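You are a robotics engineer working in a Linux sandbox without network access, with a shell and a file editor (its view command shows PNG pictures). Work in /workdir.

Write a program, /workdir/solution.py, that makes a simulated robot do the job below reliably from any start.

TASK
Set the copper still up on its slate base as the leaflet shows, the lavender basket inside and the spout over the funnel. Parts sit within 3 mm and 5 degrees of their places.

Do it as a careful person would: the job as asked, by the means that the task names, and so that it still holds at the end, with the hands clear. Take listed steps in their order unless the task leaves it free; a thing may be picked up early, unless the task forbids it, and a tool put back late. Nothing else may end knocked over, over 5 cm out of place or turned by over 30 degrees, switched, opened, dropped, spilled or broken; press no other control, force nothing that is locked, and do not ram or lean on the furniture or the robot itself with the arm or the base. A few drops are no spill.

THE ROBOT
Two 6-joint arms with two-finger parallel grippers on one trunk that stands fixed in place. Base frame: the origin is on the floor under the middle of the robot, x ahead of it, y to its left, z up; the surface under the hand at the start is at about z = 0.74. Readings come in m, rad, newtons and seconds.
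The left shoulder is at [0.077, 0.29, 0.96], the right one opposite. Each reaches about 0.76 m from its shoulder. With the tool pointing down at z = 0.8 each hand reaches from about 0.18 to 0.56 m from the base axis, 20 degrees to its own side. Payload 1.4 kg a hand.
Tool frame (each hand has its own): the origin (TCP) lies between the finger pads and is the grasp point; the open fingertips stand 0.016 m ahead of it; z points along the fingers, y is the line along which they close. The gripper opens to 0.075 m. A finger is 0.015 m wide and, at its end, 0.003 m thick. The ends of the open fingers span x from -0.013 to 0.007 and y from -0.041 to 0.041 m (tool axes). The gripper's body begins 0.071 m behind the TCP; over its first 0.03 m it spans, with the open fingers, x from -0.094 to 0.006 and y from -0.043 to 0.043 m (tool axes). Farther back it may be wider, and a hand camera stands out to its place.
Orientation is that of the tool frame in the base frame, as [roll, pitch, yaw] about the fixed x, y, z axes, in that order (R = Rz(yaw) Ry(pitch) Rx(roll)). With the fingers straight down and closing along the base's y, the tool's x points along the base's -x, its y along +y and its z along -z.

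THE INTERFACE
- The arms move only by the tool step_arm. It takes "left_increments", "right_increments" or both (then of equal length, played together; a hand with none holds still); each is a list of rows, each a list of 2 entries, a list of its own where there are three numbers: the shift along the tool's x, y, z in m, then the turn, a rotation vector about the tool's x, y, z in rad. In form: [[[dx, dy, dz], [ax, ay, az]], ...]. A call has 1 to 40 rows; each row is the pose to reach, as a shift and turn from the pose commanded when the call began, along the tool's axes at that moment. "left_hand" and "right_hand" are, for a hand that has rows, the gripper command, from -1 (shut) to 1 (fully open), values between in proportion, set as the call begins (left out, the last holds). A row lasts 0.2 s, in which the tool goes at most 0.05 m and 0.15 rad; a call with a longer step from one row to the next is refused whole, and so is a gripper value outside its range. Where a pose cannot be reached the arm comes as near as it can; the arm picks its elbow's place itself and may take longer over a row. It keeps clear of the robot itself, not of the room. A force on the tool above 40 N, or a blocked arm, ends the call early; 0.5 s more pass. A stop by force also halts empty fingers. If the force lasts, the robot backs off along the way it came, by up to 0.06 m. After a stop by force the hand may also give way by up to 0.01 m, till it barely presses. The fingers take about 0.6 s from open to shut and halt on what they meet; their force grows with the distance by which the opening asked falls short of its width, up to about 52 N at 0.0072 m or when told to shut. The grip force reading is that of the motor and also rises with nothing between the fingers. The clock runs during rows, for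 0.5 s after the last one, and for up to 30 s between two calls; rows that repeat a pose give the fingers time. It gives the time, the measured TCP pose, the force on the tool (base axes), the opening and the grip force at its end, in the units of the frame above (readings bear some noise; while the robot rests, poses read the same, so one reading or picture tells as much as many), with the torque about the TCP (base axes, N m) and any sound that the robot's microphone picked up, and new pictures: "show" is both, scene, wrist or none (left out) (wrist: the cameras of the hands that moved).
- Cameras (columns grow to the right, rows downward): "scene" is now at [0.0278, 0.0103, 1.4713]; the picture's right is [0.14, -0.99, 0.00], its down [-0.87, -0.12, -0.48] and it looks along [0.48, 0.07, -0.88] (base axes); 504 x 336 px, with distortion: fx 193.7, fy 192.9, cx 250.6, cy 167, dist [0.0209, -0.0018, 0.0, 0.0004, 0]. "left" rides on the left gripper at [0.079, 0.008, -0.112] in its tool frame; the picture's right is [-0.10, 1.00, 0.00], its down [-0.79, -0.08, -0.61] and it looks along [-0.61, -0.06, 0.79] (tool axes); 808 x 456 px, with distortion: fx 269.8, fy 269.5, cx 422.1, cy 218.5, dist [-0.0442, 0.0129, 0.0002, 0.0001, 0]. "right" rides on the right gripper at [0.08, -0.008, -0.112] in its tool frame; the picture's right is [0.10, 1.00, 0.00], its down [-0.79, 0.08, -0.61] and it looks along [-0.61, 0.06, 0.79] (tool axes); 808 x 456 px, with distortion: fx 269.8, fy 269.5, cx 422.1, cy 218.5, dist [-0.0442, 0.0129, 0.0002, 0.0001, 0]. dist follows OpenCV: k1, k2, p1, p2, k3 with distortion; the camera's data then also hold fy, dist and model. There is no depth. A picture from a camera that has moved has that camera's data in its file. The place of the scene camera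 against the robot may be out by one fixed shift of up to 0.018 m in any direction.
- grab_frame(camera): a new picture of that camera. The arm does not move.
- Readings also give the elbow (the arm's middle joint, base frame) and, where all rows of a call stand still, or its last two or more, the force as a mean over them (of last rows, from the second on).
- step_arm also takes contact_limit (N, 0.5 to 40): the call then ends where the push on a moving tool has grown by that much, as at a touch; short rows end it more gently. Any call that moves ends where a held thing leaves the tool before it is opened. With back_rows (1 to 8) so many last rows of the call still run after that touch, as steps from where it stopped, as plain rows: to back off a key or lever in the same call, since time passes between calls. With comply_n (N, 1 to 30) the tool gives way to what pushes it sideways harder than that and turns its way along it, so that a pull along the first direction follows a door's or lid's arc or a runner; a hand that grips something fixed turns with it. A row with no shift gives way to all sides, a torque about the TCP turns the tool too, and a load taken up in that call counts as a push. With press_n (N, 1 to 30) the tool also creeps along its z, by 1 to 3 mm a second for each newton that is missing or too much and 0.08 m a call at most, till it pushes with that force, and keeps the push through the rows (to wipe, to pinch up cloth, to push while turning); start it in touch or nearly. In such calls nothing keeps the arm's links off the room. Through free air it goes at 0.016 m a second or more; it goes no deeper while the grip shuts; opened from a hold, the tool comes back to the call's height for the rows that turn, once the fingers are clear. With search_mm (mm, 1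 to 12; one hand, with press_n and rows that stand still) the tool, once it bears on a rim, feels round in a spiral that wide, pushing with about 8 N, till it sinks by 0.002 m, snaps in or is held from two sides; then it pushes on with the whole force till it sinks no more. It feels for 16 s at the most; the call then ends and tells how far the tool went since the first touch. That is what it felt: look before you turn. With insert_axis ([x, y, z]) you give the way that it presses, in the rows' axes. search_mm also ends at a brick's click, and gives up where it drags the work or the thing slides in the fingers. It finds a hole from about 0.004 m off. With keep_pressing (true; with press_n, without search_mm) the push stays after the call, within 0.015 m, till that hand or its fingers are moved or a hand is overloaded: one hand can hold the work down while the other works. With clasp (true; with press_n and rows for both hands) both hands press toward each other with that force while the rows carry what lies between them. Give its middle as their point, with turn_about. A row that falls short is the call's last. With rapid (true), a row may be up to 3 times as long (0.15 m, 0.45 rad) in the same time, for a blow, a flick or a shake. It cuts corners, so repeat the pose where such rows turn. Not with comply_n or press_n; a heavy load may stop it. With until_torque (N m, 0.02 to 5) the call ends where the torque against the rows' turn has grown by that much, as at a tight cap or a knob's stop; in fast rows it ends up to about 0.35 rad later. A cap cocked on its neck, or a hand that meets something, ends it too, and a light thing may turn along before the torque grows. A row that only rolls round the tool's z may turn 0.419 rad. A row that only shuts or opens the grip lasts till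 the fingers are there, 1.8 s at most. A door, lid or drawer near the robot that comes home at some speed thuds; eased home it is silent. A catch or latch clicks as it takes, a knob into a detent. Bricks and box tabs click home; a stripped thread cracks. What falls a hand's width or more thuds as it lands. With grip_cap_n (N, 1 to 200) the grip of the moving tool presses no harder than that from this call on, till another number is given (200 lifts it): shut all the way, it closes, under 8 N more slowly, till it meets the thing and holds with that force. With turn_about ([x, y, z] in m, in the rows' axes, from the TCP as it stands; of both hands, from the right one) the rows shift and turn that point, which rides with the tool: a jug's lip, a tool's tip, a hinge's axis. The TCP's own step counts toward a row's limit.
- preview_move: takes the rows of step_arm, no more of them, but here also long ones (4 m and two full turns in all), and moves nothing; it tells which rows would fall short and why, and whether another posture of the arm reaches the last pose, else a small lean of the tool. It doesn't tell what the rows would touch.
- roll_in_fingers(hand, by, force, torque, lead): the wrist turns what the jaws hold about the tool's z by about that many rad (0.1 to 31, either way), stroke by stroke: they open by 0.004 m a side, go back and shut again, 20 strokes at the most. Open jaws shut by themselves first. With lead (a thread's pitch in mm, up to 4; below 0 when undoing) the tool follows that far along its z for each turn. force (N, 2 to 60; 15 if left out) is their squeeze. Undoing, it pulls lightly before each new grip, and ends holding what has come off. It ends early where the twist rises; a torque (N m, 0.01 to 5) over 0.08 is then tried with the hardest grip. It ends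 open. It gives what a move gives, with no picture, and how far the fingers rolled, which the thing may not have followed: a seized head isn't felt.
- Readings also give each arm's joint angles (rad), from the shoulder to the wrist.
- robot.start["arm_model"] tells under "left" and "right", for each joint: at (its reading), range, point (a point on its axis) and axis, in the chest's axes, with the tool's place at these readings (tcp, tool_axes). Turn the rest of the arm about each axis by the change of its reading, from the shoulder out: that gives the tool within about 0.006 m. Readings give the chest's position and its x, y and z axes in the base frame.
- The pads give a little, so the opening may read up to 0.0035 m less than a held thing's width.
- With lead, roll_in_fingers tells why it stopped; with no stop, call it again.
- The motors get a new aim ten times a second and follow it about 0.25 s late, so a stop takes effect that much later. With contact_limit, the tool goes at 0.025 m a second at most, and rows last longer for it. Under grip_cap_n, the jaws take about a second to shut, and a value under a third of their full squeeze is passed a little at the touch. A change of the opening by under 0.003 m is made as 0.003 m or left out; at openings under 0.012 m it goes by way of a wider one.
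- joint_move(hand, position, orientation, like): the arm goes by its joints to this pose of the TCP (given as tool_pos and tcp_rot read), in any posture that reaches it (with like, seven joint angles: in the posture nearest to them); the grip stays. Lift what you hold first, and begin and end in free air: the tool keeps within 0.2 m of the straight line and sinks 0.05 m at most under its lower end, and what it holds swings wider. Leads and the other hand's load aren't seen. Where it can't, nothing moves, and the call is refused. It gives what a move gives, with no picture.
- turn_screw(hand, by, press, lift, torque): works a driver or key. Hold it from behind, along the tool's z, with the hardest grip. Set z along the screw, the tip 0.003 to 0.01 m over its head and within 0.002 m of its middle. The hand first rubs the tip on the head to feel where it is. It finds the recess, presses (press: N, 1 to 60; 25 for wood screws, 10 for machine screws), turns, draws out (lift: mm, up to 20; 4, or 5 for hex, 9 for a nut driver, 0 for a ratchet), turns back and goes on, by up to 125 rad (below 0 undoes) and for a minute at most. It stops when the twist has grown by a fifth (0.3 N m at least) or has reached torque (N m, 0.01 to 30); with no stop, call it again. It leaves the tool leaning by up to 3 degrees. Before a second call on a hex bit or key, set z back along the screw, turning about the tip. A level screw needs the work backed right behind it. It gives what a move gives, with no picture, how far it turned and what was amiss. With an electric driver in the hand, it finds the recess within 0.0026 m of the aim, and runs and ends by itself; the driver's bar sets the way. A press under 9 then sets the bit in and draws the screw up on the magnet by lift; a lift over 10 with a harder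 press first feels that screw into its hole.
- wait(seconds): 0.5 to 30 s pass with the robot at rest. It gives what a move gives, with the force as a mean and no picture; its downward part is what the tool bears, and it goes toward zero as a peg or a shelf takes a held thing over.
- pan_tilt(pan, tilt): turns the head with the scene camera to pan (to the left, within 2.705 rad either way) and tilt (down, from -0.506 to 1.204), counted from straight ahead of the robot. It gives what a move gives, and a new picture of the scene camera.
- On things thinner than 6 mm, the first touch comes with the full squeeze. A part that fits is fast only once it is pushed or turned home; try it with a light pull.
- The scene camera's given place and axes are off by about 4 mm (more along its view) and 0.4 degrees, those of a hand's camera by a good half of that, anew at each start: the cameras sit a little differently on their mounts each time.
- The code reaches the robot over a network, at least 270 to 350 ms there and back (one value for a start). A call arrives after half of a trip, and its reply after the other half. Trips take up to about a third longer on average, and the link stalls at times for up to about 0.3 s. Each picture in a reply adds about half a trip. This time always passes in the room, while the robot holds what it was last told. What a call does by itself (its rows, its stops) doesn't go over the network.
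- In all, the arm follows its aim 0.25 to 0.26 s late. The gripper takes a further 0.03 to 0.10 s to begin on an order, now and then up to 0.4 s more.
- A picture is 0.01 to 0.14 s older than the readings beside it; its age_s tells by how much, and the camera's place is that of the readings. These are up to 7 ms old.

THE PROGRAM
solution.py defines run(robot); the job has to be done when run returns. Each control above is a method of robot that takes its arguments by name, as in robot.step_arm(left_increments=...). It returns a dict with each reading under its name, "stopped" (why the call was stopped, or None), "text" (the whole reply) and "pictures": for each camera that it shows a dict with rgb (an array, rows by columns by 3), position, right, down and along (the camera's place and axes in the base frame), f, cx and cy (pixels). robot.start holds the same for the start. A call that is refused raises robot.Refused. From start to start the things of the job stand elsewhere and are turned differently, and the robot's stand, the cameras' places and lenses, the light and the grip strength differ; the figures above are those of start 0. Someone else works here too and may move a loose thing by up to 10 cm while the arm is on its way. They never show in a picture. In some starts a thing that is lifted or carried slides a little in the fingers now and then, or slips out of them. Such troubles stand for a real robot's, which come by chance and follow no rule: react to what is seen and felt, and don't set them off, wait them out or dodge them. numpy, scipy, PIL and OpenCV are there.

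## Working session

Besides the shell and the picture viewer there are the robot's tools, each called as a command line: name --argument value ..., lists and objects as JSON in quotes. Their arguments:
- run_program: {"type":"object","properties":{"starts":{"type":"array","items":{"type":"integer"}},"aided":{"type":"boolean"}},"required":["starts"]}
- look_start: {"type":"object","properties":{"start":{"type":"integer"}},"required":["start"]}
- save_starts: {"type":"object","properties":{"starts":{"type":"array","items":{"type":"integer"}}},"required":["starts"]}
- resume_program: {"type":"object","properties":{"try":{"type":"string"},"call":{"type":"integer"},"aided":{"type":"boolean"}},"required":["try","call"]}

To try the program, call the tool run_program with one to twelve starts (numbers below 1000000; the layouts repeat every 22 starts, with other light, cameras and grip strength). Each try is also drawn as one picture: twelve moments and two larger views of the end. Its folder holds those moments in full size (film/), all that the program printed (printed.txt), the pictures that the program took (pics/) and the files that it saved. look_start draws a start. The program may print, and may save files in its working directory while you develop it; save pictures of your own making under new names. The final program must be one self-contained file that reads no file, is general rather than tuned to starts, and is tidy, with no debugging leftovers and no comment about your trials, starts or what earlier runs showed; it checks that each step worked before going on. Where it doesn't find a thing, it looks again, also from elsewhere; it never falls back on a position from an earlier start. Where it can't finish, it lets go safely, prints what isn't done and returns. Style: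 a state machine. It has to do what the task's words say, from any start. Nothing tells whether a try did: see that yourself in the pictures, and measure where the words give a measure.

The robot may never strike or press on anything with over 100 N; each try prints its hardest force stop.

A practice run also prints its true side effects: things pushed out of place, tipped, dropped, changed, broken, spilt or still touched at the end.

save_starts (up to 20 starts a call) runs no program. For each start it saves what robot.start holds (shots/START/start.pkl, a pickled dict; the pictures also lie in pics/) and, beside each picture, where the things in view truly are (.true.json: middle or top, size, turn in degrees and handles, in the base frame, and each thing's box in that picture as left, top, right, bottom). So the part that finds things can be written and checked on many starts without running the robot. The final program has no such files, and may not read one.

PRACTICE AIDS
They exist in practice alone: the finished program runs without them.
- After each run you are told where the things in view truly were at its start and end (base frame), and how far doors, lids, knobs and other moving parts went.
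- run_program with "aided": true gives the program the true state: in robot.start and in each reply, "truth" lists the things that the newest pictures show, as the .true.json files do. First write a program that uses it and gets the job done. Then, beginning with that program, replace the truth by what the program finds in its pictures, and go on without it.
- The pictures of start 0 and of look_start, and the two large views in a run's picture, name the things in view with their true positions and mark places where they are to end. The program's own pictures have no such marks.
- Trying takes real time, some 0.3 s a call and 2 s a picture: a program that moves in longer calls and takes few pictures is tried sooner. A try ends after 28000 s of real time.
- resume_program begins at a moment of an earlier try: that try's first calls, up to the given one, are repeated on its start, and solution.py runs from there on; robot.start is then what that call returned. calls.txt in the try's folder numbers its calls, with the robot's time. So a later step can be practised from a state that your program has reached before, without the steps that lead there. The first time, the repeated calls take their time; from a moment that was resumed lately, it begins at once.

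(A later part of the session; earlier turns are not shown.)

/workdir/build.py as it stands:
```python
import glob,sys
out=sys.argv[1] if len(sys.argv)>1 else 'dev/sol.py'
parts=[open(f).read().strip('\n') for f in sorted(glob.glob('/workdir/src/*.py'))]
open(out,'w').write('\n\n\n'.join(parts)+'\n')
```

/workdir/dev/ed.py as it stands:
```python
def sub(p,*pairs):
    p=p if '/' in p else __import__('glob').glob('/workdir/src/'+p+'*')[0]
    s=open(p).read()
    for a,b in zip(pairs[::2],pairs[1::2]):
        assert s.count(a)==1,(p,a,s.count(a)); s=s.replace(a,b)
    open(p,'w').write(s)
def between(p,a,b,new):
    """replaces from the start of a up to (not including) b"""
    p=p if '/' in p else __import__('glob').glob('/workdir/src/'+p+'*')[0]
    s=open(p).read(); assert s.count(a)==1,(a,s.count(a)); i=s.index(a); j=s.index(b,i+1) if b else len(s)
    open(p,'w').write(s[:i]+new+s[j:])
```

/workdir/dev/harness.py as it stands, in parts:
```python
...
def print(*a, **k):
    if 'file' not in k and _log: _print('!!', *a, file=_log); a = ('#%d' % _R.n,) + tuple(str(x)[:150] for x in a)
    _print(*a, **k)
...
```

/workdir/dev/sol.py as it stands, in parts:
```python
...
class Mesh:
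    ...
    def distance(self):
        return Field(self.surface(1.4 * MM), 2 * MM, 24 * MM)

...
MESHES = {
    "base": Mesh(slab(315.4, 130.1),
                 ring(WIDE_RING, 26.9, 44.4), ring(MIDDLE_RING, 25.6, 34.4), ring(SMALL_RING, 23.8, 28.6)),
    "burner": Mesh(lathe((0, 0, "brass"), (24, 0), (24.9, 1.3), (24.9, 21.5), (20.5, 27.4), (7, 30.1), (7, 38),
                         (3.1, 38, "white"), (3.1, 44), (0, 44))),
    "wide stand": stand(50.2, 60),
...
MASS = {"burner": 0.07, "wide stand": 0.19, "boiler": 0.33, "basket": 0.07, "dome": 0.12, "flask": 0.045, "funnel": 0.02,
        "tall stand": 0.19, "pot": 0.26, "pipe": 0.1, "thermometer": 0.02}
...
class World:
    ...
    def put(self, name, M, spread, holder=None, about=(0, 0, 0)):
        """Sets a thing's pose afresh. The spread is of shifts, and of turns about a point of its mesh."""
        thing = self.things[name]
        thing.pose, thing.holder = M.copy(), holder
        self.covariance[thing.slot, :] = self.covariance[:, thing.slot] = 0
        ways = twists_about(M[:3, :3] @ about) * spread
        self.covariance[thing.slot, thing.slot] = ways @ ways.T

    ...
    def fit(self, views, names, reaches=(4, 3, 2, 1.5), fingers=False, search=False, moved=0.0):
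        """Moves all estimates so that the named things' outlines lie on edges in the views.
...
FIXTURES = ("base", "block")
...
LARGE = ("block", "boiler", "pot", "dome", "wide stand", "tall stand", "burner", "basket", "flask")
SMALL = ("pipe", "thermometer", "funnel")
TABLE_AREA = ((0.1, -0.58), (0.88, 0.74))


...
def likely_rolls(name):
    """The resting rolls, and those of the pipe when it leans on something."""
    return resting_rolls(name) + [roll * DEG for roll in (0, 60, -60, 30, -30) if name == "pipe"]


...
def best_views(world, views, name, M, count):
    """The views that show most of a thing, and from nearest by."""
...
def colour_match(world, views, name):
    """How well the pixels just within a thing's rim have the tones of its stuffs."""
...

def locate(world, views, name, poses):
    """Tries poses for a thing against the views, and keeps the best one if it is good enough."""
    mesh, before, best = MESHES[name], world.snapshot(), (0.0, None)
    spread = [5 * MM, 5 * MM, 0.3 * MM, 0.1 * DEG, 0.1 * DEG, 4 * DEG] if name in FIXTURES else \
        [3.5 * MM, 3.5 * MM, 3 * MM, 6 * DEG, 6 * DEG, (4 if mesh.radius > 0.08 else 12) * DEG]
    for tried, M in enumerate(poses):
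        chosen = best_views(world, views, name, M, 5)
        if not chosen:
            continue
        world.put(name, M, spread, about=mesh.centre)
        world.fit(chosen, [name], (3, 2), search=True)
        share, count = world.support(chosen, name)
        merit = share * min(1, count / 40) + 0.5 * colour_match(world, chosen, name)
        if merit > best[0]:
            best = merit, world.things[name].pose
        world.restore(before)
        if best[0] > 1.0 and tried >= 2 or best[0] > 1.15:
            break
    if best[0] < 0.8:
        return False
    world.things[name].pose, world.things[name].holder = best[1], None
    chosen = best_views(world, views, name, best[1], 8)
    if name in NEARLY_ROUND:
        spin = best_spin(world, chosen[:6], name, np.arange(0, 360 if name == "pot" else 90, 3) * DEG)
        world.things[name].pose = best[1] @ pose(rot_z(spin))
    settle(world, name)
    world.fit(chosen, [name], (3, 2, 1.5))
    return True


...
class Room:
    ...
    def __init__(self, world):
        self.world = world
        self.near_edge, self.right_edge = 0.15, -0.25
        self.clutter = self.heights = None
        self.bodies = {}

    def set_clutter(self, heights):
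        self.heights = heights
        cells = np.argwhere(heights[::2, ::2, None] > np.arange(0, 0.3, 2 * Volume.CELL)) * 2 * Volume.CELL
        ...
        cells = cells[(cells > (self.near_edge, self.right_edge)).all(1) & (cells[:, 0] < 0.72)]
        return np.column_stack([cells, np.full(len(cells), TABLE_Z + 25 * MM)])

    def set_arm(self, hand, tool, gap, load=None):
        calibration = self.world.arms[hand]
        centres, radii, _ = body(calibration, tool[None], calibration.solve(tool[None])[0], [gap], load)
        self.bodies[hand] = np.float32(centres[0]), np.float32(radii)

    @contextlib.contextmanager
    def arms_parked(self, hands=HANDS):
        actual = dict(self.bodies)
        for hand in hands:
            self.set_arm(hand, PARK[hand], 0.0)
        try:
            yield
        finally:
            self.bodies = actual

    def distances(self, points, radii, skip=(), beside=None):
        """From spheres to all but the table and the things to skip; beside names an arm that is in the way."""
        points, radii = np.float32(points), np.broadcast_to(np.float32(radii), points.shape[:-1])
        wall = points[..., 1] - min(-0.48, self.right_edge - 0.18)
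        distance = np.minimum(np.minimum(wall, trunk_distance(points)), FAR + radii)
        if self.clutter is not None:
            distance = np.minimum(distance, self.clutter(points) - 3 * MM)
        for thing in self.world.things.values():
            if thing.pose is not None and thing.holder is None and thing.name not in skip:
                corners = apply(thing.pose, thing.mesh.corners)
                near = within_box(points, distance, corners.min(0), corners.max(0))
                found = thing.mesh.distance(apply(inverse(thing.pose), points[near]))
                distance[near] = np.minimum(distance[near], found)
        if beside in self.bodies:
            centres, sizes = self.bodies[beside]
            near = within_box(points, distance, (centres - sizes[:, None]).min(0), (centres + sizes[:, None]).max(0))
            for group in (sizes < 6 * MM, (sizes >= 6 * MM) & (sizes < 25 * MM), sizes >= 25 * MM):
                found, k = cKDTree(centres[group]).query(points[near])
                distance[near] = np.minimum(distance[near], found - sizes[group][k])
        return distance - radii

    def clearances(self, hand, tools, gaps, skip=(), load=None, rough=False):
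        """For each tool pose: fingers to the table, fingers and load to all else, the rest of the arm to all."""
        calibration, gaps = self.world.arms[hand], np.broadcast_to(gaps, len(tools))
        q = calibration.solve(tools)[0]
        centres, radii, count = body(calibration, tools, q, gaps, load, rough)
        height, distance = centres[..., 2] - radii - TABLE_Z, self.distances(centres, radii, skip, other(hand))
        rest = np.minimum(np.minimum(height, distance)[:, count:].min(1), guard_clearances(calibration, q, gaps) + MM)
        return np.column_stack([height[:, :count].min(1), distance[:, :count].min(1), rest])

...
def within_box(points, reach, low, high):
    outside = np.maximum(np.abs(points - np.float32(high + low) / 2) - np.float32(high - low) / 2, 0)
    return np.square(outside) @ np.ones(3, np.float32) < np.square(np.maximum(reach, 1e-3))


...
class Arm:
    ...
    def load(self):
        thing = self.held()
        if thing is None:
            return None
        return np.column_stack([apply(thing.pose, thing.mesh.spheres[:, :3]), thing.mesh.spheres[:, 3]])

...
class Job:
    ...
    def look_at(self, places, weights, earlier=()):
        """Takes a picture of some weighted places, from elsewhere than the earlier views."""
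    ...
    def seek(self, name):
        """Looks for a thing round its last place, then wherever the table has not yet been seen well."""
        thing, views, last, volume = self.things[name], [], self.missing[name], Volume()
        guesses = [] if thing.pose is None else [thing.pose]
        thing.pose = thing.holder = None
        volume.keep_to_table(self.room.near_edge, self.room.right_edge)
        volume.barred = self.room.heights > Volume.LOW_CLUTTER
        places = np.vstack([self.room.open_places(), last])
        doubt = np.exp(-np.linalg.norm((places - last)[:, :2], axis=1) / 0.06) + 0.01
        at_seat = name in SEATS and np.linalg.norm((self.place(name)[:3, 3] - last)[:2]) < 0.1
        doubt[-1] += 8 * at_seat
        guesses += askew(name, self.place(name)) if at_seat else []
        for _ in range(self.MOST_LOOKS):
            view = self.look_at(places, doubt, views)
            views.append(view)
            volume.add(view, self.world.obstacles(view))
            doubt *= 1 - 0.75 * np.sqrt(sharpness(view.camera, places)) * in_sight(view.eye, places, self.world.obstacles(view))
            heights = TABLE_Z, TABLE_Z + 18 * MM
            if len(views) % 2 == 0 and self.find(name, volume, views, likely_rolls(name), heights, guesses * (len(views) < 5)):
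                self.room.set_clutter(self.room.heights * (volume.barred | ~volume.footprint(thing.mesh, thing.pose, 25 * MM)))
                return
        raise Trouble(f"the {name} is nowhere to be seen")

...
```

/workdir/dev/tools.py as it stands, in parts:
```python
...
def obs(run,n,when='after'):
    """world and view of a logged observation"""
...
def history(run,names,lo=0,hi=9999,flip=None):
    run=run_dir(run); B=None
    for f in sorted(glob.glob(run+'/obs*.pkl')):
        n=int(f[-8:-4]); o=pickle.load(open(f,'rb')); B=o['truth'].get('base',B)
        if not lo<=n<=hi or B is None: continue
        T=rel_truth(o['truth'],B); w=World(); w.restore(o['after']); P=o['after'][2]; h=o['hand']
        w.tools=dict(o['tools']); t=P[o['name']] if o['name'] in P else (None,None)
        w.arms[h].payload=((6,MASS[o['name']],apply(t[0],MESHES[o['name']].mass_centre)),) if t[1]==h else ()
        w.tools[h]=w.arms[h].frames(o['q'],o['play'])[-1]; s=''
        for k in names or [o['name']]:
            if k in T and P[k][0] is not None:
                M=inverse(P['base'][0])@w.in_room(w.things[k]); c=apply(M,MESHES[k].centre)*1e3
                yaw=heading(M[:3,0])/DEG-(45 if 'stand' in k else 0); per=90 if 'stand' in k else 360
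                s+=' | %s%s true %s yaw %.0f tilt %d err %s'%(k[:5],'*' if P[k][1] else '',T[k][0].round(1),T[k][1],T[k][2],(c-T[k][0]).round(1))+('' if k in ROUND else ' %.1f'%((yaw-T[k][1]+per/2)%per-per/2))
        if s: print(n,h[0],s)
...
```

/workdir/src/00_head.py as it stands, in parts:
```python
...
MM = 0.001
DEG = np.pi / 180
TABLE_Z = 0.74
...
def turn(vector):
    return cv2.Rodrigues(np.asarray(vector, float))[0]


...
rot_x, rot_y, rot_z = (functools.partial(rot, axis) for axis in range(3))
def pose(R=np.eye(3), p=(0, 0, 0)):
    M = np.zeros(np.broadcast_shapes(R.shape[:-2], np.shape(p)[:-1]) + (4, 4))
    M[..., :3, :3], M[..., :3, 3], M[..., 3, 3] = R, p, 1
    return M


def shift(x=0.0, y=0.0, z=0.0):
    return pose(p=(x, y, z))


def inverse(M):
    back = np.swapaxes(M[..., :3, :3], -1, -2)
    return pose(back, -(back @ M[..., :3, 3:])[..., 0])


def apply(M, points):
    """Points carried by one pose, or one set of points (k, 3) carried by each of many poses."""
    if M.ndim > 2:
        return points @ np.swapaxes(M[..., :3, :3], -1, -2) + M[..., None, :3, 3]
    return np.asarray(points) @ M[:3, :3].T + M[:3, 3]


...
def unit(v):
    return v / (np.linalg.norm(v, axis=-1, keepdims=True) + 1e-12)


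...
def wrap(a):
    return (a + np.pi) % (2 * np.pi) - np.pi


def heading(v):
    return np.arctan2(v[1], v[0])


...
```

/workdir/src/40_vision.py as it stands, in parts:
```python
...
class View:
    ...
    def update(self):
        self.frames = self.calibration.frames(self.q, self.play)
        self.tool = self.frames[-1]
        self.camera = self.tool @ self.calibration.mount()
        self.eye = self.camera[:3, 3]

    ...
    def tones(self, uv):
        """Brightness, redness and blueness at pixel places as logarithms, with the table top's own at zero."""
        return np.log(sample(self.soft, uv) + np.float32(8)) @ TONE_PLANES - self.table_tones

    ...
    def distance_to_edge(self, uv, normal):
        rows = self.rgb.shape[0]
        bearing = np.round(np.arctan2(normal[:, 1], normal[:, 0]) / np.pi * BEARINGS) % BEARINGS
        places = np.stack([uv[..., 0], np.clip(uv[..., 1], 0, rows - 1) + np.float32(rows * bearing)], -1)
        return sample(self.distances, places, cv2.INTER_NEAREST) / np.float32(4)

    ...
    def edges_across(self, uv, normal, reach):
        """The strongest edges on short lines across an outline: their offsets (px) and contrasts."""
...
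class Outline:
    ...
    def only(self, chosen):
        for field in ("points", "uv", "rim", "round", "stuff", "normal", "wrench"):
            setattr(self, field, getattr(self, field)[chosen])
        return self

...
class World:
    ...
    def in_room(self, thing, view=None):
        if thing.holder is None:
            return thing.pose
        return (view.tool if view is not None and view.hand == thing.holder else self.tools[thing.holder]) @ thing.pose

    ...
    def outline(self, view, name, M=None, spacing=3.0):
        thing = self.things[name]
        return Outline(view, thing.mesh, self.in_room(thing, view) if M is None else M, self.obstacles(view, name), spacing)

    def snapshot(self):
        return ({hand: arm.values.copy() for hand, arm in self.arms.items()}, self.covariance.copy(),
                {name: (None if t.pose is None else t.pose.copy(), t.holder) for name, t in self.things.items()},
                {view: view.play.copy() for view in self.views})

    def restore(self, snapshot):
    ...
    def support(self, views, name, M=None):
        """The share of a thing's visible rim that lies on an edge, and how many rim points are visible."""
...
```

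View /workdir/tmp/a.png

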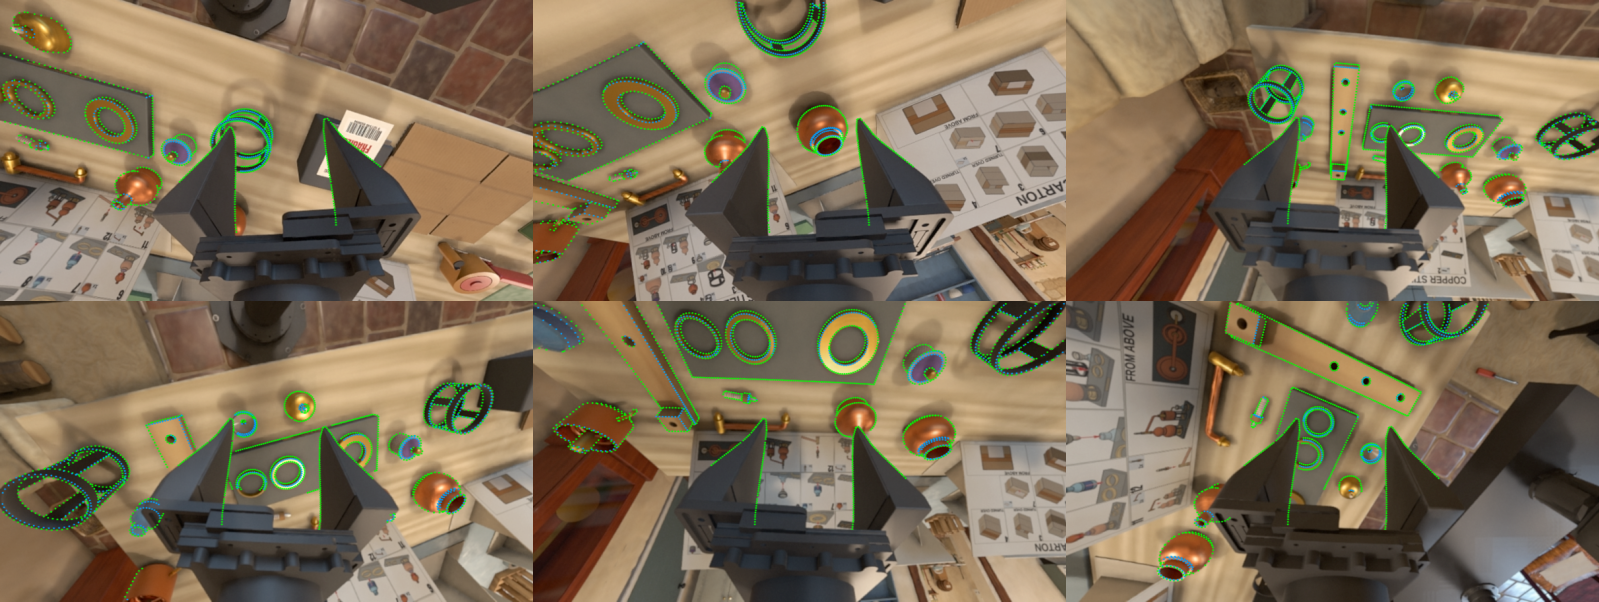

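```bash
cd /workdir && cat > tmp/e3.py <<'EOF'
from ed import *
between('50','def locate(world','    world.things[name].pose, world.things[name].holder = best[1], None','''def end_for_end(name, M):
    """The pose of a long thing that covers the same place the other way round."""
    axis, point = ((0.142, 0, 0.99), np.array([73, 0, 15.5]) * MM) if name == "pipe" else (M[2, :3], MESHES[name].centre)
    return M @ shift(*point) @ pose(turn(np.pi * unit(np.array(axis)))) @ shift(*-point)


def locate(world, views, name, poses):
    """Tries poses for a thing against the views, and keeps the best one if it is good enough."""
    def attempt(M):
        chosen = best_views(world, views, name, M, 5)
        if not chosen:
            return 0.0, M
        world.put(name, M, spread, about=mesh.centre)
        world.fit(chosen, [name], (3, 2), search=True)
        share, count = world.support(chosen, name)
        result = share * min(1, count / 40) + 0.5 * colour_match(world, chosen, name), world.things[name].pose
        world.restore(before)
        return result

    mesh, before, best = MESHES[name], world.snapshot(), (0.0, np.eye(4))
    spread = [5 * MM, 5 * MM, 0.3 * MM, 0.1 * DEG, 0.1 * DEG, 4 * DEG] if name in FIXTURES else \\
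        [3.5 * MM, 3.5 * MM, 3 * MM, 6 * DEG, 6 * DEG, (4 if mesh.radius > 0.08 else 12) * DEG]
    for tried, M in enumerate(poses):
        best = max(best, attempt(M), key=lambda entry: entry[0])
        if best[0] > 1.0 and tried >= 2 or best[0] > 1.15:
            break
    for _ in range(2):
        if 0.5 < best[0] < 1.15:
            others = [best[1], end_for_end(name, best[1])][:1 + (name in LONG)]
            best = max(best, *map(attempt, others), key=lambda entry: entry[0])
    if best[0] < (0.72 if name in FIXTURES else 0.8):
        return False
''')
sub('50','''SMALL = ("pipe", "thermometer", "funnel")
''','''SMALL = ("pipe", "thermometer", "funnel")
LONG = ("block", "pipe", "thermometer")
''')
sub('60','''        self.bodies = {}

''','''        self.bodies = {}
        self.floor, self.ghosts = TABLE_Z, []

''','''    def distances(self''','''    @contextlib.contextmanager
    def wary_of(self, names, ghosts):
        """Keeps the arms above things that may be anywhere, and off meshes at poses where these may still be."""
        heights = [np.ptp(MESHES[name].corners @ rot_x(roll)[2]) for name in names for roll in likely_rolls(name)]
        self.floor, self.ghosts = TABLE_Z + max(heights), ghosts
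        try:
            yield
        finally:
            self.floor, self.ghosts = TABLE_Z, []

    def distances(self''','''        for thing in self.world.things.values():
            if thing.pose is not None and thing.holder is None and thing.name not in skip:
                corners = apply(thing.pose, thing.mesh.corners)
                near = within_box(points, distance, corners.min(0), corners.max(0))
                found = thing.mesh.distance(apply(inverse(thing.pose), points[near]))
                distance[near] = np.minimum(distance[near], found)
''','''        standing = [(thing.mesh, thing.pose) for thing in self.world.things.values()
                    if thing.pose is not None and thing.holder is None and thing.name not in skip]
        for mesh, M in standing + self.ghosts:
            corners = apply(M, mesh.corners)
            near = within_box(points, distance, corners.min(0), corners.max(0))
            distance[near] = np.minimum(distance[near], mesh.distance(apply(inverse(M), points[near])))
''','centres[..., 2] - radii - TABLE_Z, self.distances','centres[..., 2] - radii - self.floor, self.distances')
sub('80','''            view = self.look_at(places, doubt, views)
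''','''            with self.room.wary_of(self.missing, [(thing.mesh, M) for M in guesses]):
                view = self.look_at(places, doubt, views)
''')
EOF
./py tmp/e3.py && python build.py && ./st runs/023_start45 runs/023_start50
cat > tmp/sp1.py <<'EOF'
from tools import *
D=[]
for f in sorted(glob.glob('runs/0(1[89]|2)*'.replace('(1[89]|2)','[12]')+'/obs*.pkl')):
    if int(f[5:8])<18: continue
    o=pickle.load(open(f,'rb')); P=o['after'][2]
    if 'pot' not in o['truth'] or P['pot'][0] is None or o['truth']['pot']['tilt']>3 or P['pot'][0][2,3]<.8 and not P['pot'][1]: continue
    w,v=obs(f.split('/')[1],int(f[-8:-4])); t=w.things['pot']
    if t.holder not in (None,v.hand): continue
    if t.holder:
        w.arms[v.hand].payload=((6,MASS['pot'],apply(t.pose,t.mesh.mass_centre)),); v.update()
    M=w.in_room(t,v); M=M@pose(rot_z(wrap(o['truth']['pot']['yaw']*DEG-heading(M[:3,0]))))
    if w.support([v],'pot',M)[0]<.6: continue
    spins=np.arange(-30,30.1,.75); F=[]; 
    ol=w.outline(v,'pot',M); n=(~ol.round).sum()
    if n<15: continue
    for s in spins:
        ol=w.outline(v,'pot',M@pose(rot_z(s*DEG))); ol.only(~ol.round)
        if not len(ol): F.append(None); continue
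        off,con=v.edges_across(ol.uv,ol.normal,2)
        F.append(dict(d=v.distance_to_edge(ol.uv,ol.normal),t={k:v.tones(ol.uv+k*ol.normal) for k in (-1.5,2)},off=off,con=con,rim=ol.rim))
    ray=unit(apply(M,(.06,0,.02))-v.eye); D.append(dict(f=f,n=n,side=abs(ray@M[:3,1]),dist=np.linalg.norm(apply(M,(.06,0,.02))-v.eye),F=F,est=wrap(heading(w.in_room(t,v)[:3,0])-heading(M[:3,0]))/DEG))
pickle.dump(D,open('tmp/spout.pkl','wb')); print(len(D))
EOF
time ./py tmp/sp1.py
```

```text
023_start45 True 5+21s 
023_start50 True 6+29s 
105
real	1m40.067s
user	1m37.661s
sys	0m2.475s
```

```bash
cd /workdir && ls && wc -l src/*
```

```text
__pycache__
build.py
dev
fk
lg
mk
pics
py
rp
runs
shots
solution.py
src
st
start0
tmp
   101 src/00_head.py
   122 src/10_kinematics.py
   154 src/20_mesh.py
    77 src/30_shapes.py
   385 src/40_vision.py
   367 src/50_find.py
   208 src/60_room.py
   309 src/65_plan.py
   149 src/70_motion.py
   501 src/80_job.py
  2373 total
```

```bash
cd /workdir && cat src/80_job*
```

```text
# ---------------------------------------------------------------- the job

SURVEY = {  # x, y, z of the tool, then yaw, pitch and roll in degrees
    "left": ((0.25, 0.45, 1.0, 10, 0, 5), (0.32, 0.28, 0.94, 20, -15, 0), (0.26, 0.04, 0.96, 35, -10, 30),
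             (0.33, 0.08, 0.97, -30, 0, 0), (0.5, 0.07, 0.98, -25, 50, 100), (0.47, 0.22, 0.95, 50, 15, 65),
             (0.48, 0.31, 0.95, -85, -5, 30), (0.47, 0.45, 0.96, 20, 12, 0)),
    "right": ((0.28, -0.32, 1.0, 0, 0, 0), (0.29, -0.24, 0.95, 80, 20, 80), (0.32, -0.18, 0.93, -40, -25, -25),
              (0.26, -0.08, 0.97, 45, -5, 40), (0.46, -0.08, 0.94, 15, 10, 15), (0.46, -0.12, 0.95, 45, 55, -95),
              (0.44, -0.28, 0.95, 85, -15, -25), (0.51, -0.31, 0.94, -10, 10, -30))}
ANY_WAY, ASIDE = ("seat", "table", "air"), ("table",)


class Job:
    """The state machine. Each state is a method that gives the next one."""

    MOST_SETBACKS, MOST_LOOKS = 10, 14
    NEAR_ENOUGH, TRUE_ENOUGH = 2.2 * MM, 3.2 * DEG

    def __init__(self, robot):
        self.world = World()
        self.things = self.world.things
        self.room = Room(self.world)
        self.planner = Planner(self.world, self.room)
        self.arms = {hand: Arm(robot, self.room, hand) for hand in HANDS}
        self.agenda = None
        self.setbacks = collections.Counter()
        self.missing, self.lowerings = {}, 0
        self.move = self.aim = self.giver = self.last_view = None

    def run(self):
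        state = self.survey
        while state is not None:
            state = self.enter(state)

    def enter(self, state):
        try:
            return state()
        except Trouble as trouble:
            print(f"{self.name}: {trouble}")
            self.setbacks[self.name] += 1
            if state in (self.approach, self.grasp, self.lift, self.carry, self.lower) and not self.missing:
                self.planner.mishaps[self.arm.hand].append(self.aim)
                self.world.jolt(self.things, 1 * MM)
            return self.recover if self.setbacks[self.name] <= self.MOST_SETBACKS else self.give_up

    @property
    def name(self):
        return self.agenda[0][0] if self.agenda else "the still"

    @property
    def part(self):
        return self.things[self.name]

    @property
    def arm(self):
        return self.arms[self.move.hand]

    # ------------------------------------------------------------ seeing

    def observe(self, arm, earlier=(), retake=True):
        """Fits an arm's new picture, and notes the things that are not where they were thought to be."""
        world = self.world
        view = self.last_view = world.admit(arm.view(), earlier)
        world.age()
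        before, doubtful = world.snapshot(), {self.name} & set(world.known())
        for _ in range(2):
            world.restore(before)
            sure = [name for name in world.known() if name not in doubtful]
            world.fit([view], sure, fingers=arm.held() is None, search=True)
            wrong = {name for name in sure if self.things[name].holder is None and misfits(world, view, name)}
            doubtful |= wrong
            if not wrong:
                break
        if retake and doubtful - {self.name} and not self.missing:
            world.restore(before)
            arm.stay(picture=True)
            return self.observe(arm, earlier, False)
        for name in sorted(doubtful, key=lambda name: (name != self.name, name)):
            if name != self.name and self.missing:
                break  # what is missing may stand in front of it
            if not refit(world, [view], name) and (name == self.name or gone(world, view, name)):
                self.missing[name] = world.in_room(self.things[name])[:3, 3]
        arm.calibration.play = view.play.copy()
        for each in self.arms.values():
            each.refresh()
        return view

    def look_at(self, places, weights, earlier=()):
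        """Takes a picture of some weighted places, from elsewhere than the earlier views."""
        options = []
        for arm in self.arms.values():
            if arm.hand != self.giver:
                with self.room.arms_parked([other(arm.hand)] if self.giver is None else []):
                    worth, tool = self.planner.lookout(arm.hand, places, weights, arm.gap, arm.load(), earlier)
                options.append((worth * (0.3 if arm.held() is not None else 1.0 if arm.parked() else 1.4), arm, tool))
        _, arm, tool = max(options, key=lambda option: option[0])
        if other(arm.hand) != self.giver:
            self.arms[other(arm.hand)].park()
        arm.travel(tool, picture=True)
        return self.observe(arm, earlier)

    def examine(self, names, earlier=()):
        """Takes another picture of some known parts."""
        places = np.vstack([apply(self.world.in_room(self.things[name]), landmarks(name)) for name in names])
        return self.look_at(places, np.ones(len(places)), earlier)

    def measure(self, name):
        """Fits a part that should be in its seat afresh, to pictures from two sides."""
        views = [self.examine([name], [self.last_view])]
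        views.append(self.examine([name], views))
        self.suppose_seated(name, self.things[name].pose, 2 * MM)
        self.missing.pop(name, None)
        if not refit(self.world, views, name):
            self.missing[name] = self.things[name].centre()

    def suppose_seated(self, name, M, spread):
        """Takes a part to stand upright at the height of its seat, between the pose M and its place."""
        tip, place = (2.5 if name == "funnel" else 0.5) * DEG, self.place(name)[:3, 3]
        seated = pose(rot_z(heading(M[:3, 0])), (*(M[:2, 3] + place[:2]) / 2, place[2]))
        self.world.put(name, seated, [spread, spread, 0.5 * MM, tip, tip, 1.5 * DEG])

    def find(self, name, volume, views, rolls, heights=(TABLE_Z,), guesses=()):
        poses = itertools.chain(guesses, racked(self.world, name), candidates(volume, name, rolls, heights))
        if locate(self.world, views, name, poses):
            self.missing.pop(name, None)
        return name not in self.missing

    def find_all(self, names, volume, views):
        for name in names:
            rolls = likely_rolls(name) if name in SMALL else [0.0]
            self.missing[name] = None
            if not self.find(name, volume, views, rolls):
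                self.missing[name] = apply(next(candidates(volume, name, rolls)), MESHES[name].centre)
            elif name not in ("block", "pipe"):
                volume.barred |= volume.footprint(MESHES[name], self.things[name].pose)

    def map_table(self, views):
        """Finds the table's edges, the large parts, then the small ones between them, and what else stands there."""
        fit_afresh(self.world, views)
        views = [view for view in views if not misfits(self.world, view, "base")]
        volume = Volume(views)
        self.room.near_edge, self.room.right_edge = volume.table_edges()
        volume.keep_to_table(self.room.near_edge, self.room.right_edge)
        volume.barred |= volume.footprint(MESHES["base"], self.things["base"].pose)
        self.find_all(LARGE, volume, views)
        between = Volume(views, self.world.obstacles())
        between.on_table = volume.on_table
        between.barred = ndimage.binary_dilation(volume.large_things(self.world), iterations=2)
        self.find_all(SMALL, between, views)
        fit_afresh(self.world, views)
        self.room.set_clutter(volume.clutter(volume.large_things(self.world)))
        for arm in self.arms.values():
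            arm.refresh()

    def seek(self, name):
        """Looks for a thing round its last place, then wherever the table has not yet been seen well."""
        thing, views, last, volume = self.things[name], [], self.missing[name], Volume()
        guesses = [] if thing.pose is None else [thing.pose]
        thing.pose = thing.holder = None
        volume.keep_to_table(self.room.near_edge, self.room.right_edge)
        volume.barred = self.room.heights > Volume.LOW_CLUTTER
        places = np.vstack([self.room.open_places(), last])
        doubt = np.exp(-np.linalg.norm((places - last)[:, :2], axis=1) / 0.06) + 0.01
        at_seat = name in SEATS and np.linalg.norm((self.place(name)[:3, 3] - last)[:2]) < 0.1
        doubt[-1] += 8 * at_seat
        guesses += askew(name, self.place(name)) if at_seat else []
        for _ in range(self.MOST_LOOKS):
            with self.room.wary_of(self.missing, [(thing.mesh, M) for M in guesses]):
                view = self.look_at(places, doubt, views)
            views.append(view)
            volume.add(view, self.world.obstacles(view))
            doubt *= 1 - 0.75 * np.sqrt(sharpness(view.camera, places)) * in_sight(view.eye, places, self.world.obstacles(view))
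            heights = TABLE_Z, TABLE_Z + 18 * MM
            if len(views) % 2 == 0 and self.find(name, volume, views, likely_rolls(name), heights, guesses * (len(views) < 5)):
                self.room.set_clutter(self.room.heights * (volume.barred | ~volume.footprint(thing.mesh, thing.pose, 25 * MM)))
                return
        raise Trouble(f"the {name} is nowhere to be seen")

    def seek_missing(self):
        while self.missing:
            self.seek(next(iter(self.missing)))

    # ------------------------------------------------------------ places

    def place(self, name):
        return self.things["base"].pose @ SEATS[name].pose

    def mouth(self, name):
        """The point in a part's upper opening to aim at: its middle, shifted a little to where it should be."""
        middle = apply(self.things[name].pose, MESHES[name].corners[:, 2].max() * Z)[:2]
        way = self.place(name)[:2, 3] - middle
        return middle + unit(way) * min(np.linalg.norm(way), 0.7 * MM)

    def seat_for(self, goal):
        """The part's place, shifted to suit what carries it, and with the goal's turn if that is free."""
        ideal, support = self.place(self.name), SEATS[self.name].support
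        R = ideal[:3, :3] @ rot_z(nearest_like_spin(self.name, heading(goal[:3, 0]) - heading(ideal[:3, 0])))
        if support == "base":
            return pose(R, ideal[:3, 3])
        spot = self.mouth(support)
        if self.name == "pipe":
            far = self.mouth("pot")
            R = rot_z(heading(far - spot))
            spot = (spot + far) / 2 - 0.07 * R[:2, 0]
        return pose(R, (*spot, ideal[2, 3]))

    def sits_right(self, name, grace=0.0):
        thing = self.things[name]
        if thing.pose is None or thing.holder is not None or name in self.missing:
            return False
        off = inverse(self.place(name)) @ thing.pose
        yaw = heading(off[:3, 0])
        angle = max(angle_between(off[:3, 2], Z), abs(wrap(yaw - nearest_like_spin(name, yaw))))
        middle = thing.mesh.centre * (name == "pipe", 0, 1)
        miss = (apply(off, middle) - middle) * ((0.6, 0.6, 1) if SEATS[name].support == "base" else 1)  # a ring holds these
        return np.linalg.norm(miss) < self.NEAR_ENOUGH * (1 + grace) and angle < self.TRUE_ENOUGH * (1 + grace)

    def done(self):
        return [name for name in SEATS if self.agenda is not None and (name, ANY_WAY) not in self.agenda]

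    def disturbed(self):
        """The parts that were seated and no longer seem to be."""
        return [name for name in self.done() if not self.sits_right(name, 0.25 + 0.12 * self.setbacks[name])]

    def headroom(self, M, least):
        """The rise, from a least one on, at which the part at a pose is free of all around it."""
        for rise in least + np.arange(0, 60, 5) * MM:
            points = apply(shift(z=rise) @ M, self.part.mesh.spheres[:, :3])
            if self.room.distances(points, 0, [self.name]).min() > 11 * MM:
                return rise
        return least

    def farthest_back(self, arm, tool, gap):
        """The pose straight back from a grasp that gives the best overview, if the arm can get there."""
        stops = tool @ pose(p=-np.arange(STANDOFF, 0.12, 0.012)[:, None] * Z)
        free = self.room.clearances(arm.hand, stops, gap, [self.name])[:, 1:].min(1) > 8 * MM
        free &= arm.calibration.solve(stops)[1] > 0.06
        return stops[max(np.cumprod(free).sum() - 1, 0)]

    # ------------------------------------------------------------ states

    def survey(self):
        """Pictures the table from both hands, calibrates the arms and finds everything."""
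        views = []
        for arm in self.arms.values():
            arm.swing(PARK[arm.hand])
        for aside in (0.0, 0.03):
            for arm in self.arms.values():
                for x, y, z, *angles in SURVEY[arm.hand]:
                    with contextlib.suppress(Trouble):
                        arm.swing(pose(pointing_down(*np.radians(angles)), (x - aside, y + aside, z)), picture=True)
                        views.append(self.world.admit(arm.view(), views))
                arm.swing(PARK[arm.hand])
            if locate_base(self.world, views):
                self.map_table(views)
                return self.take_stock
        raise Trouble("the slate base is nowhere to be seen")

    def take_stock(self):
        """Finds what the survey missed, and notes the parts that have to be brought out before the still is built."""
        self.seek_missing()
        self.agenda = [(name, ANY_WAY) for name in SEATS]
        for name in SEATS:
            self.things[name].pose = levelled(name, self.things[name].pose)
            step = self.planner.time_to_fetch(name)
            if step is not None:
                self.agenda.insert(self.agenda.index((step, ANY_WAY)), (name, ASIDE))
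        return self.plan

    def plan(self):
        """Chooses the next move."""
        self.seek_missing()
        if self.giver is None and self.disturbed():
            return self.go_back
        if not self.agenda:
            return self.inspect
        ways = self.agenda[0][1] if self.giver is None else ANY_WAY[:2]
        if ways == ANY_WAY and self.sits_right(self.name):
            self.agenda.pop(0)
            return self.plan
        self.part.pose = levelled(self.name, self.part.pose)
        self.move = self.planner.choose(self.name, self.place(self.name), ways, self.giver)
        if self.move is not None:
            return self.approach
        if ways == ASIDE and not self.sits_right(self.name, 3):
            self.agenda.pop(0)
            return self.plan
        self.examine([self.name])
        raise Trouble("no grasp is within reach")

    def approach(self):
        """Comes up to the part in two stages, with a picture at each."""
        arm, grasp, planned = self.arm, self.move.grasp, self.part.pose
        self.aim = planned @ grasp["tool"]
        if self.giver is None:
            self.arms[other(arm.hand)].park()
        arm.travel(self.farthest_back(arm, self.aim, grasp["gap"]), grasp["gap"], picture=True)
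        for near in (False, True):
            if near:
                arm.line(self.part.pose @ grasp["tool"] @ back(STANDOFF), 18 * MM, rest=2, picture=True)
            self.observe(arm)
            corners = self.part.mesh.corners
            moved = np.linalg.norm(apply(self.part.pose, corners) - apply(planned, corners), axis=1).max()
            if self.missing or moved > 7 * MM:
                raise Trouble("things are not as they were")
        return self.grasp

    def grasp(self):
        arm, grasp = self.arm, self.move.grasp
        goal = self.part.pose @ grasp["tool"]
        arm.line(goal, start=goal @ back(STANDOFF - 6 * MM))
        if np.linalg.norm(arm.miss(goal, FINGERTIP)) < 7 * MM:
            arm.home_in(goal, 1.0 * MM, FINGERTIP, 2)
        if np.linalg.norm(arm.miss(goal, FINGERTIP)) > 3.5 * MM:
            raise Trouble("the fingers met something")
        arm.grip(0.0)
        if not self.gripping(grasp["width"]):
            raise Trouble(f"the fingers shut to {arm.gap / MM:.0f} mm")
        M = inverse(arm.tool) @ self.part.pose
        M[1, 3] -= apply(M, grasp["point"])[1]
        self.world.put(self.name, M, np.r_[np.array([1, 0.6, 1]) * MM, np.array([1.5, 2.5, 1.5]) * DEG], arm.hand, grasp["point"])
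        arm.refresh()
        self.lowerings = 0
        return self.lift

    def gripping(self, width):
        return max(width - 4.5 * MM, 1.5 * MM) < self.arm.gap < width + 3.5 * MM

    def lift(self):
        """Frees the part: from the other hand, or straight up from where it stood."""
        arm = self.arm
        if self.giver is not None:
            giver, self.giver = self.arms[self.giver], None
            giver.grip(giver.gap + 18 * MM)
            giver.line(giver.tool @ back(STANDOFF))
            giver.park()
        else:
            arm.line(shift(z=self.headroom(self.world.in_room(self.part), 28 * MM)) @ arm.tool)
        return self.carry

    def carry(self):
        """Brings the part over its goal and looks at both."""
        arm = self.arm
        for _ in range(3):
            if not self.gripping(self.move.grasp["width"]):
                raise Trouble("the part has left the fingers")
            grasp = self.move.grasp.copy()
            grasp["tool"] = inverse(self.part.pose)
            move = self.planner.outlet(arm.hand, self.name, grasp, self.move.goal, self.move.onto)
            if move is None:
                raise Trouble("the part can't be set down as it is held")
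            self.move, self.aim = move, move.goal @ grasp["tool"]
            rise = {"seat": self.headroom(move.goal, SEATS[self.name].depth + 12 * MM), "table": 22 * MM, "air": 0}[move.onto]
            arm.travel(shift(z=rise) @ self.aim, picture=True)
            self.observe(arm)
            if self.missing:
                raise Trouble("things are not as they were")
            slid = self.part.pose @ grasp["tool"]
            if np.linalg.norm(turn_vector(slid[:3, :3])) < 6 * DEG:
                break
        return self.offer if self.move.onto == "air" else self.lower

    def offer(self):
        """Holds the part still for the other hand."""
        self.giver = self.move.hand
        self.world.put(self.name, self.world.in_room(self.part), np.repeat([1.5 * MM, 1 * DEG], 3), about=self.move.grasp["point"])
        self.arm.refresh()
        return self.plan

    def lower(self):
        """Lets the part straight down till it rests."""
        arm, onto_seat = self.arm, self.move.onto == "seat"
        self.lowerings += 1
        goal = self.seat_for(self.move.goal) if onto_seat else self.move.goal
        tool, foot = goal @ inverse(self.part.pose), self.part.pose[:3, 3]
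        start = shift(z=max(arm.miss(tool, foot)[2], 0)) @ tool
        entry = shift(z=(SEATS[self.name].depth if onto_seat else 0) + 4 * MM) @ tool
        arm.line(shift(z=3 * MM) @ entry, start=start)
        arm.line(entry)
        arm.home_in(entry, (0.9 if onto_seat else 2) * MM, foot, 4)
        for push in (0.8 * MM, 4 * MM):
            arm.line(shift(z=-push) @ tool, 6 * MM, free=False)
            height = arm.miss(tool, foot)[2]
            if height < 1.8 * MM:
                break
        if onto_seat and height > min(0.6 * SEATS[self.name].depth, 7 * MM):
            raise Trouble(f"it stays {height / MM:.0f} mm above its seat")
        return self.release

    def release(self):
        arm, gap = self.arm, self.move.grasp["gap"]
        arm.relax()
        M = self.world.in_room(self.part)
        arm.grip(gap)
        if self.move.onto == "seat":
            self.suppose_seated(self.name, M, 1.1 * MM)
            self.world.jolt([name for name in self.done() if SEATS[name].cover == self.name], 0.6 * MM)
        else:
            self.part.pose, self.part.holder = M, None
            settle(self.world, self.name, 4 * MM, 25 * DEG)
        arm.refresh()
        arm.line(self.farthest_back(arm, arm.tool, gap), 14 * MM, rest=2, picture=True)
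        self.observe(arm)
        return self.check

    def check(self):
        """Goes on if the part sits in its place, or lies where it was to wait."""
        if self.move.onto == "seat":
            grace = 0.12 * self.setbacks[self.name]
            if self.name == "pot" and not self.missing:
                self.examine(["pot"])
            if not self.sits_right(self.name, grace) and set(self.missing) <= {self.name}:
                self.measure(self.name)
            if not self.sits_right(self.name, grace):
                raise Trouble("it does not sit in its place")
        if self.move.onto == "seat" or self.agenda[0][1] == ASIDE:
            self.agenda.pop(0)
        else:
            self.setbacks[self.name] += 1
        return self.plan

    def go_back(self):
        """Looks again at a disturbed part, and if it is off, has all that covers it taken off and put on again."""
        chain = self.disturbed()[:1]
        self.measure(chain[0])
        if chain[0] not in self.disturbed() or self.missing:
            return self.plan
        while SEATS[chain[-1]].cover in self.done():
            chain.append(SEATS[chain[-1]].cover)
        self.agenda[:0] = [(name, ASIDE) for name in chain[:0:-1] if self.sits_right(name, 4)] + [(name, ANY_WAY) for name in chain]
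        self.setbacks[chain[0]] += 1
        raise Trouble(f"the {chain[0]} has left its place")

    def recover(self):
        """Gets the hands free and the picture of things right again after a setback."""
        if self.agenda is None:
            return self.give_up if self.room.heights is None else self.take_stock
        arm = self.arm if self.move is not None else None
        if arm is not None and arm.held() is not None:
            if self.gripping(self.move.grasp["width"]):
                arm.relax()
                arm.line(shift(z=self.headroom(self.world.in_room(self.part), 0)) @ arm.tool)
                self.missing.pop(self.name, None)
                self.seek_missing()
                if self.lowerings >= 2:
                    self.move = self.move._replace(goal=None, onto="table")
                return self.carry
            self.missing[self.name] = apply(self.world.in_room(self.part), self.part.mesh.centre)
            self.part.pose = self.part.holder = None
            arm.refresh()
        if arm is not None and arm.hand != self.giver:
            arm.relax()
            arm.grip(self.move.grasp["gap"])
            if self.room.clearances(arm.hand, arm.tool[None], arm.gap).min() < 12 * MM:
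                arm.line(arm.tool @ back(STANDOFF), rest=2, picture=True)
                self.observe(arm)
        return self.plan

    def inspect(self):
        """Looks the finished still over, and takes the hands away."""
        self.world.jolt(SEATS, 0.5 * MM)
        for names in (["boiler", "dome", "thermometer"], ["pot", "funnel", "flask"]):
            self.examine(names, [self.last_view])
            if self.missing or self.disturbed():
                return self.plan
        for arm in self.arms.values():
            arm.park()
        print("The still is set up.")
        return None

    def give_up(self):
        """Sets down what is in the hand, takes the hands away and tells what is left."""
        for arm in self.arms.values():
            with contextlib.suppress(Trouble):
                if arm.held() is not None:
                    self.missing.clear()
                    self.move = self.move._replace(goal=None, onto="table")
                    for state in (self.carry, self.lower):
                        state()
            with contextlib.suppress(Trouble):
                if arm.held() is not None or arm.hand == self.giver:
                    arm.grip(FULL_GAP)
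                    arm.line(arm.tool @ back(STANDOFF))
                arm.park()
        print("Not done: " + ", ".join(name for name in SEATS if name not in self.done() or name in self.disturbed()))


def landmarks(name):
    """The points of a part that a picture should show; of the pot, its spout."""
    centres = MESHES[name].spheres[:, :3]
    return centres[centres[:, 0] > 50 * MM] if name == "pot" else centres[::4]


def nearest_like_spin(name, yaw):
    """Of the turns about its axis that leave a part the same, the nearest to a yaw."""
    period = np.pi / 2 if "stand" in name else 2 * np.pi
    return yaw if name in ROUND else period * np.round(yaw / period)


def run(robot):
    Job(robot).run()
```

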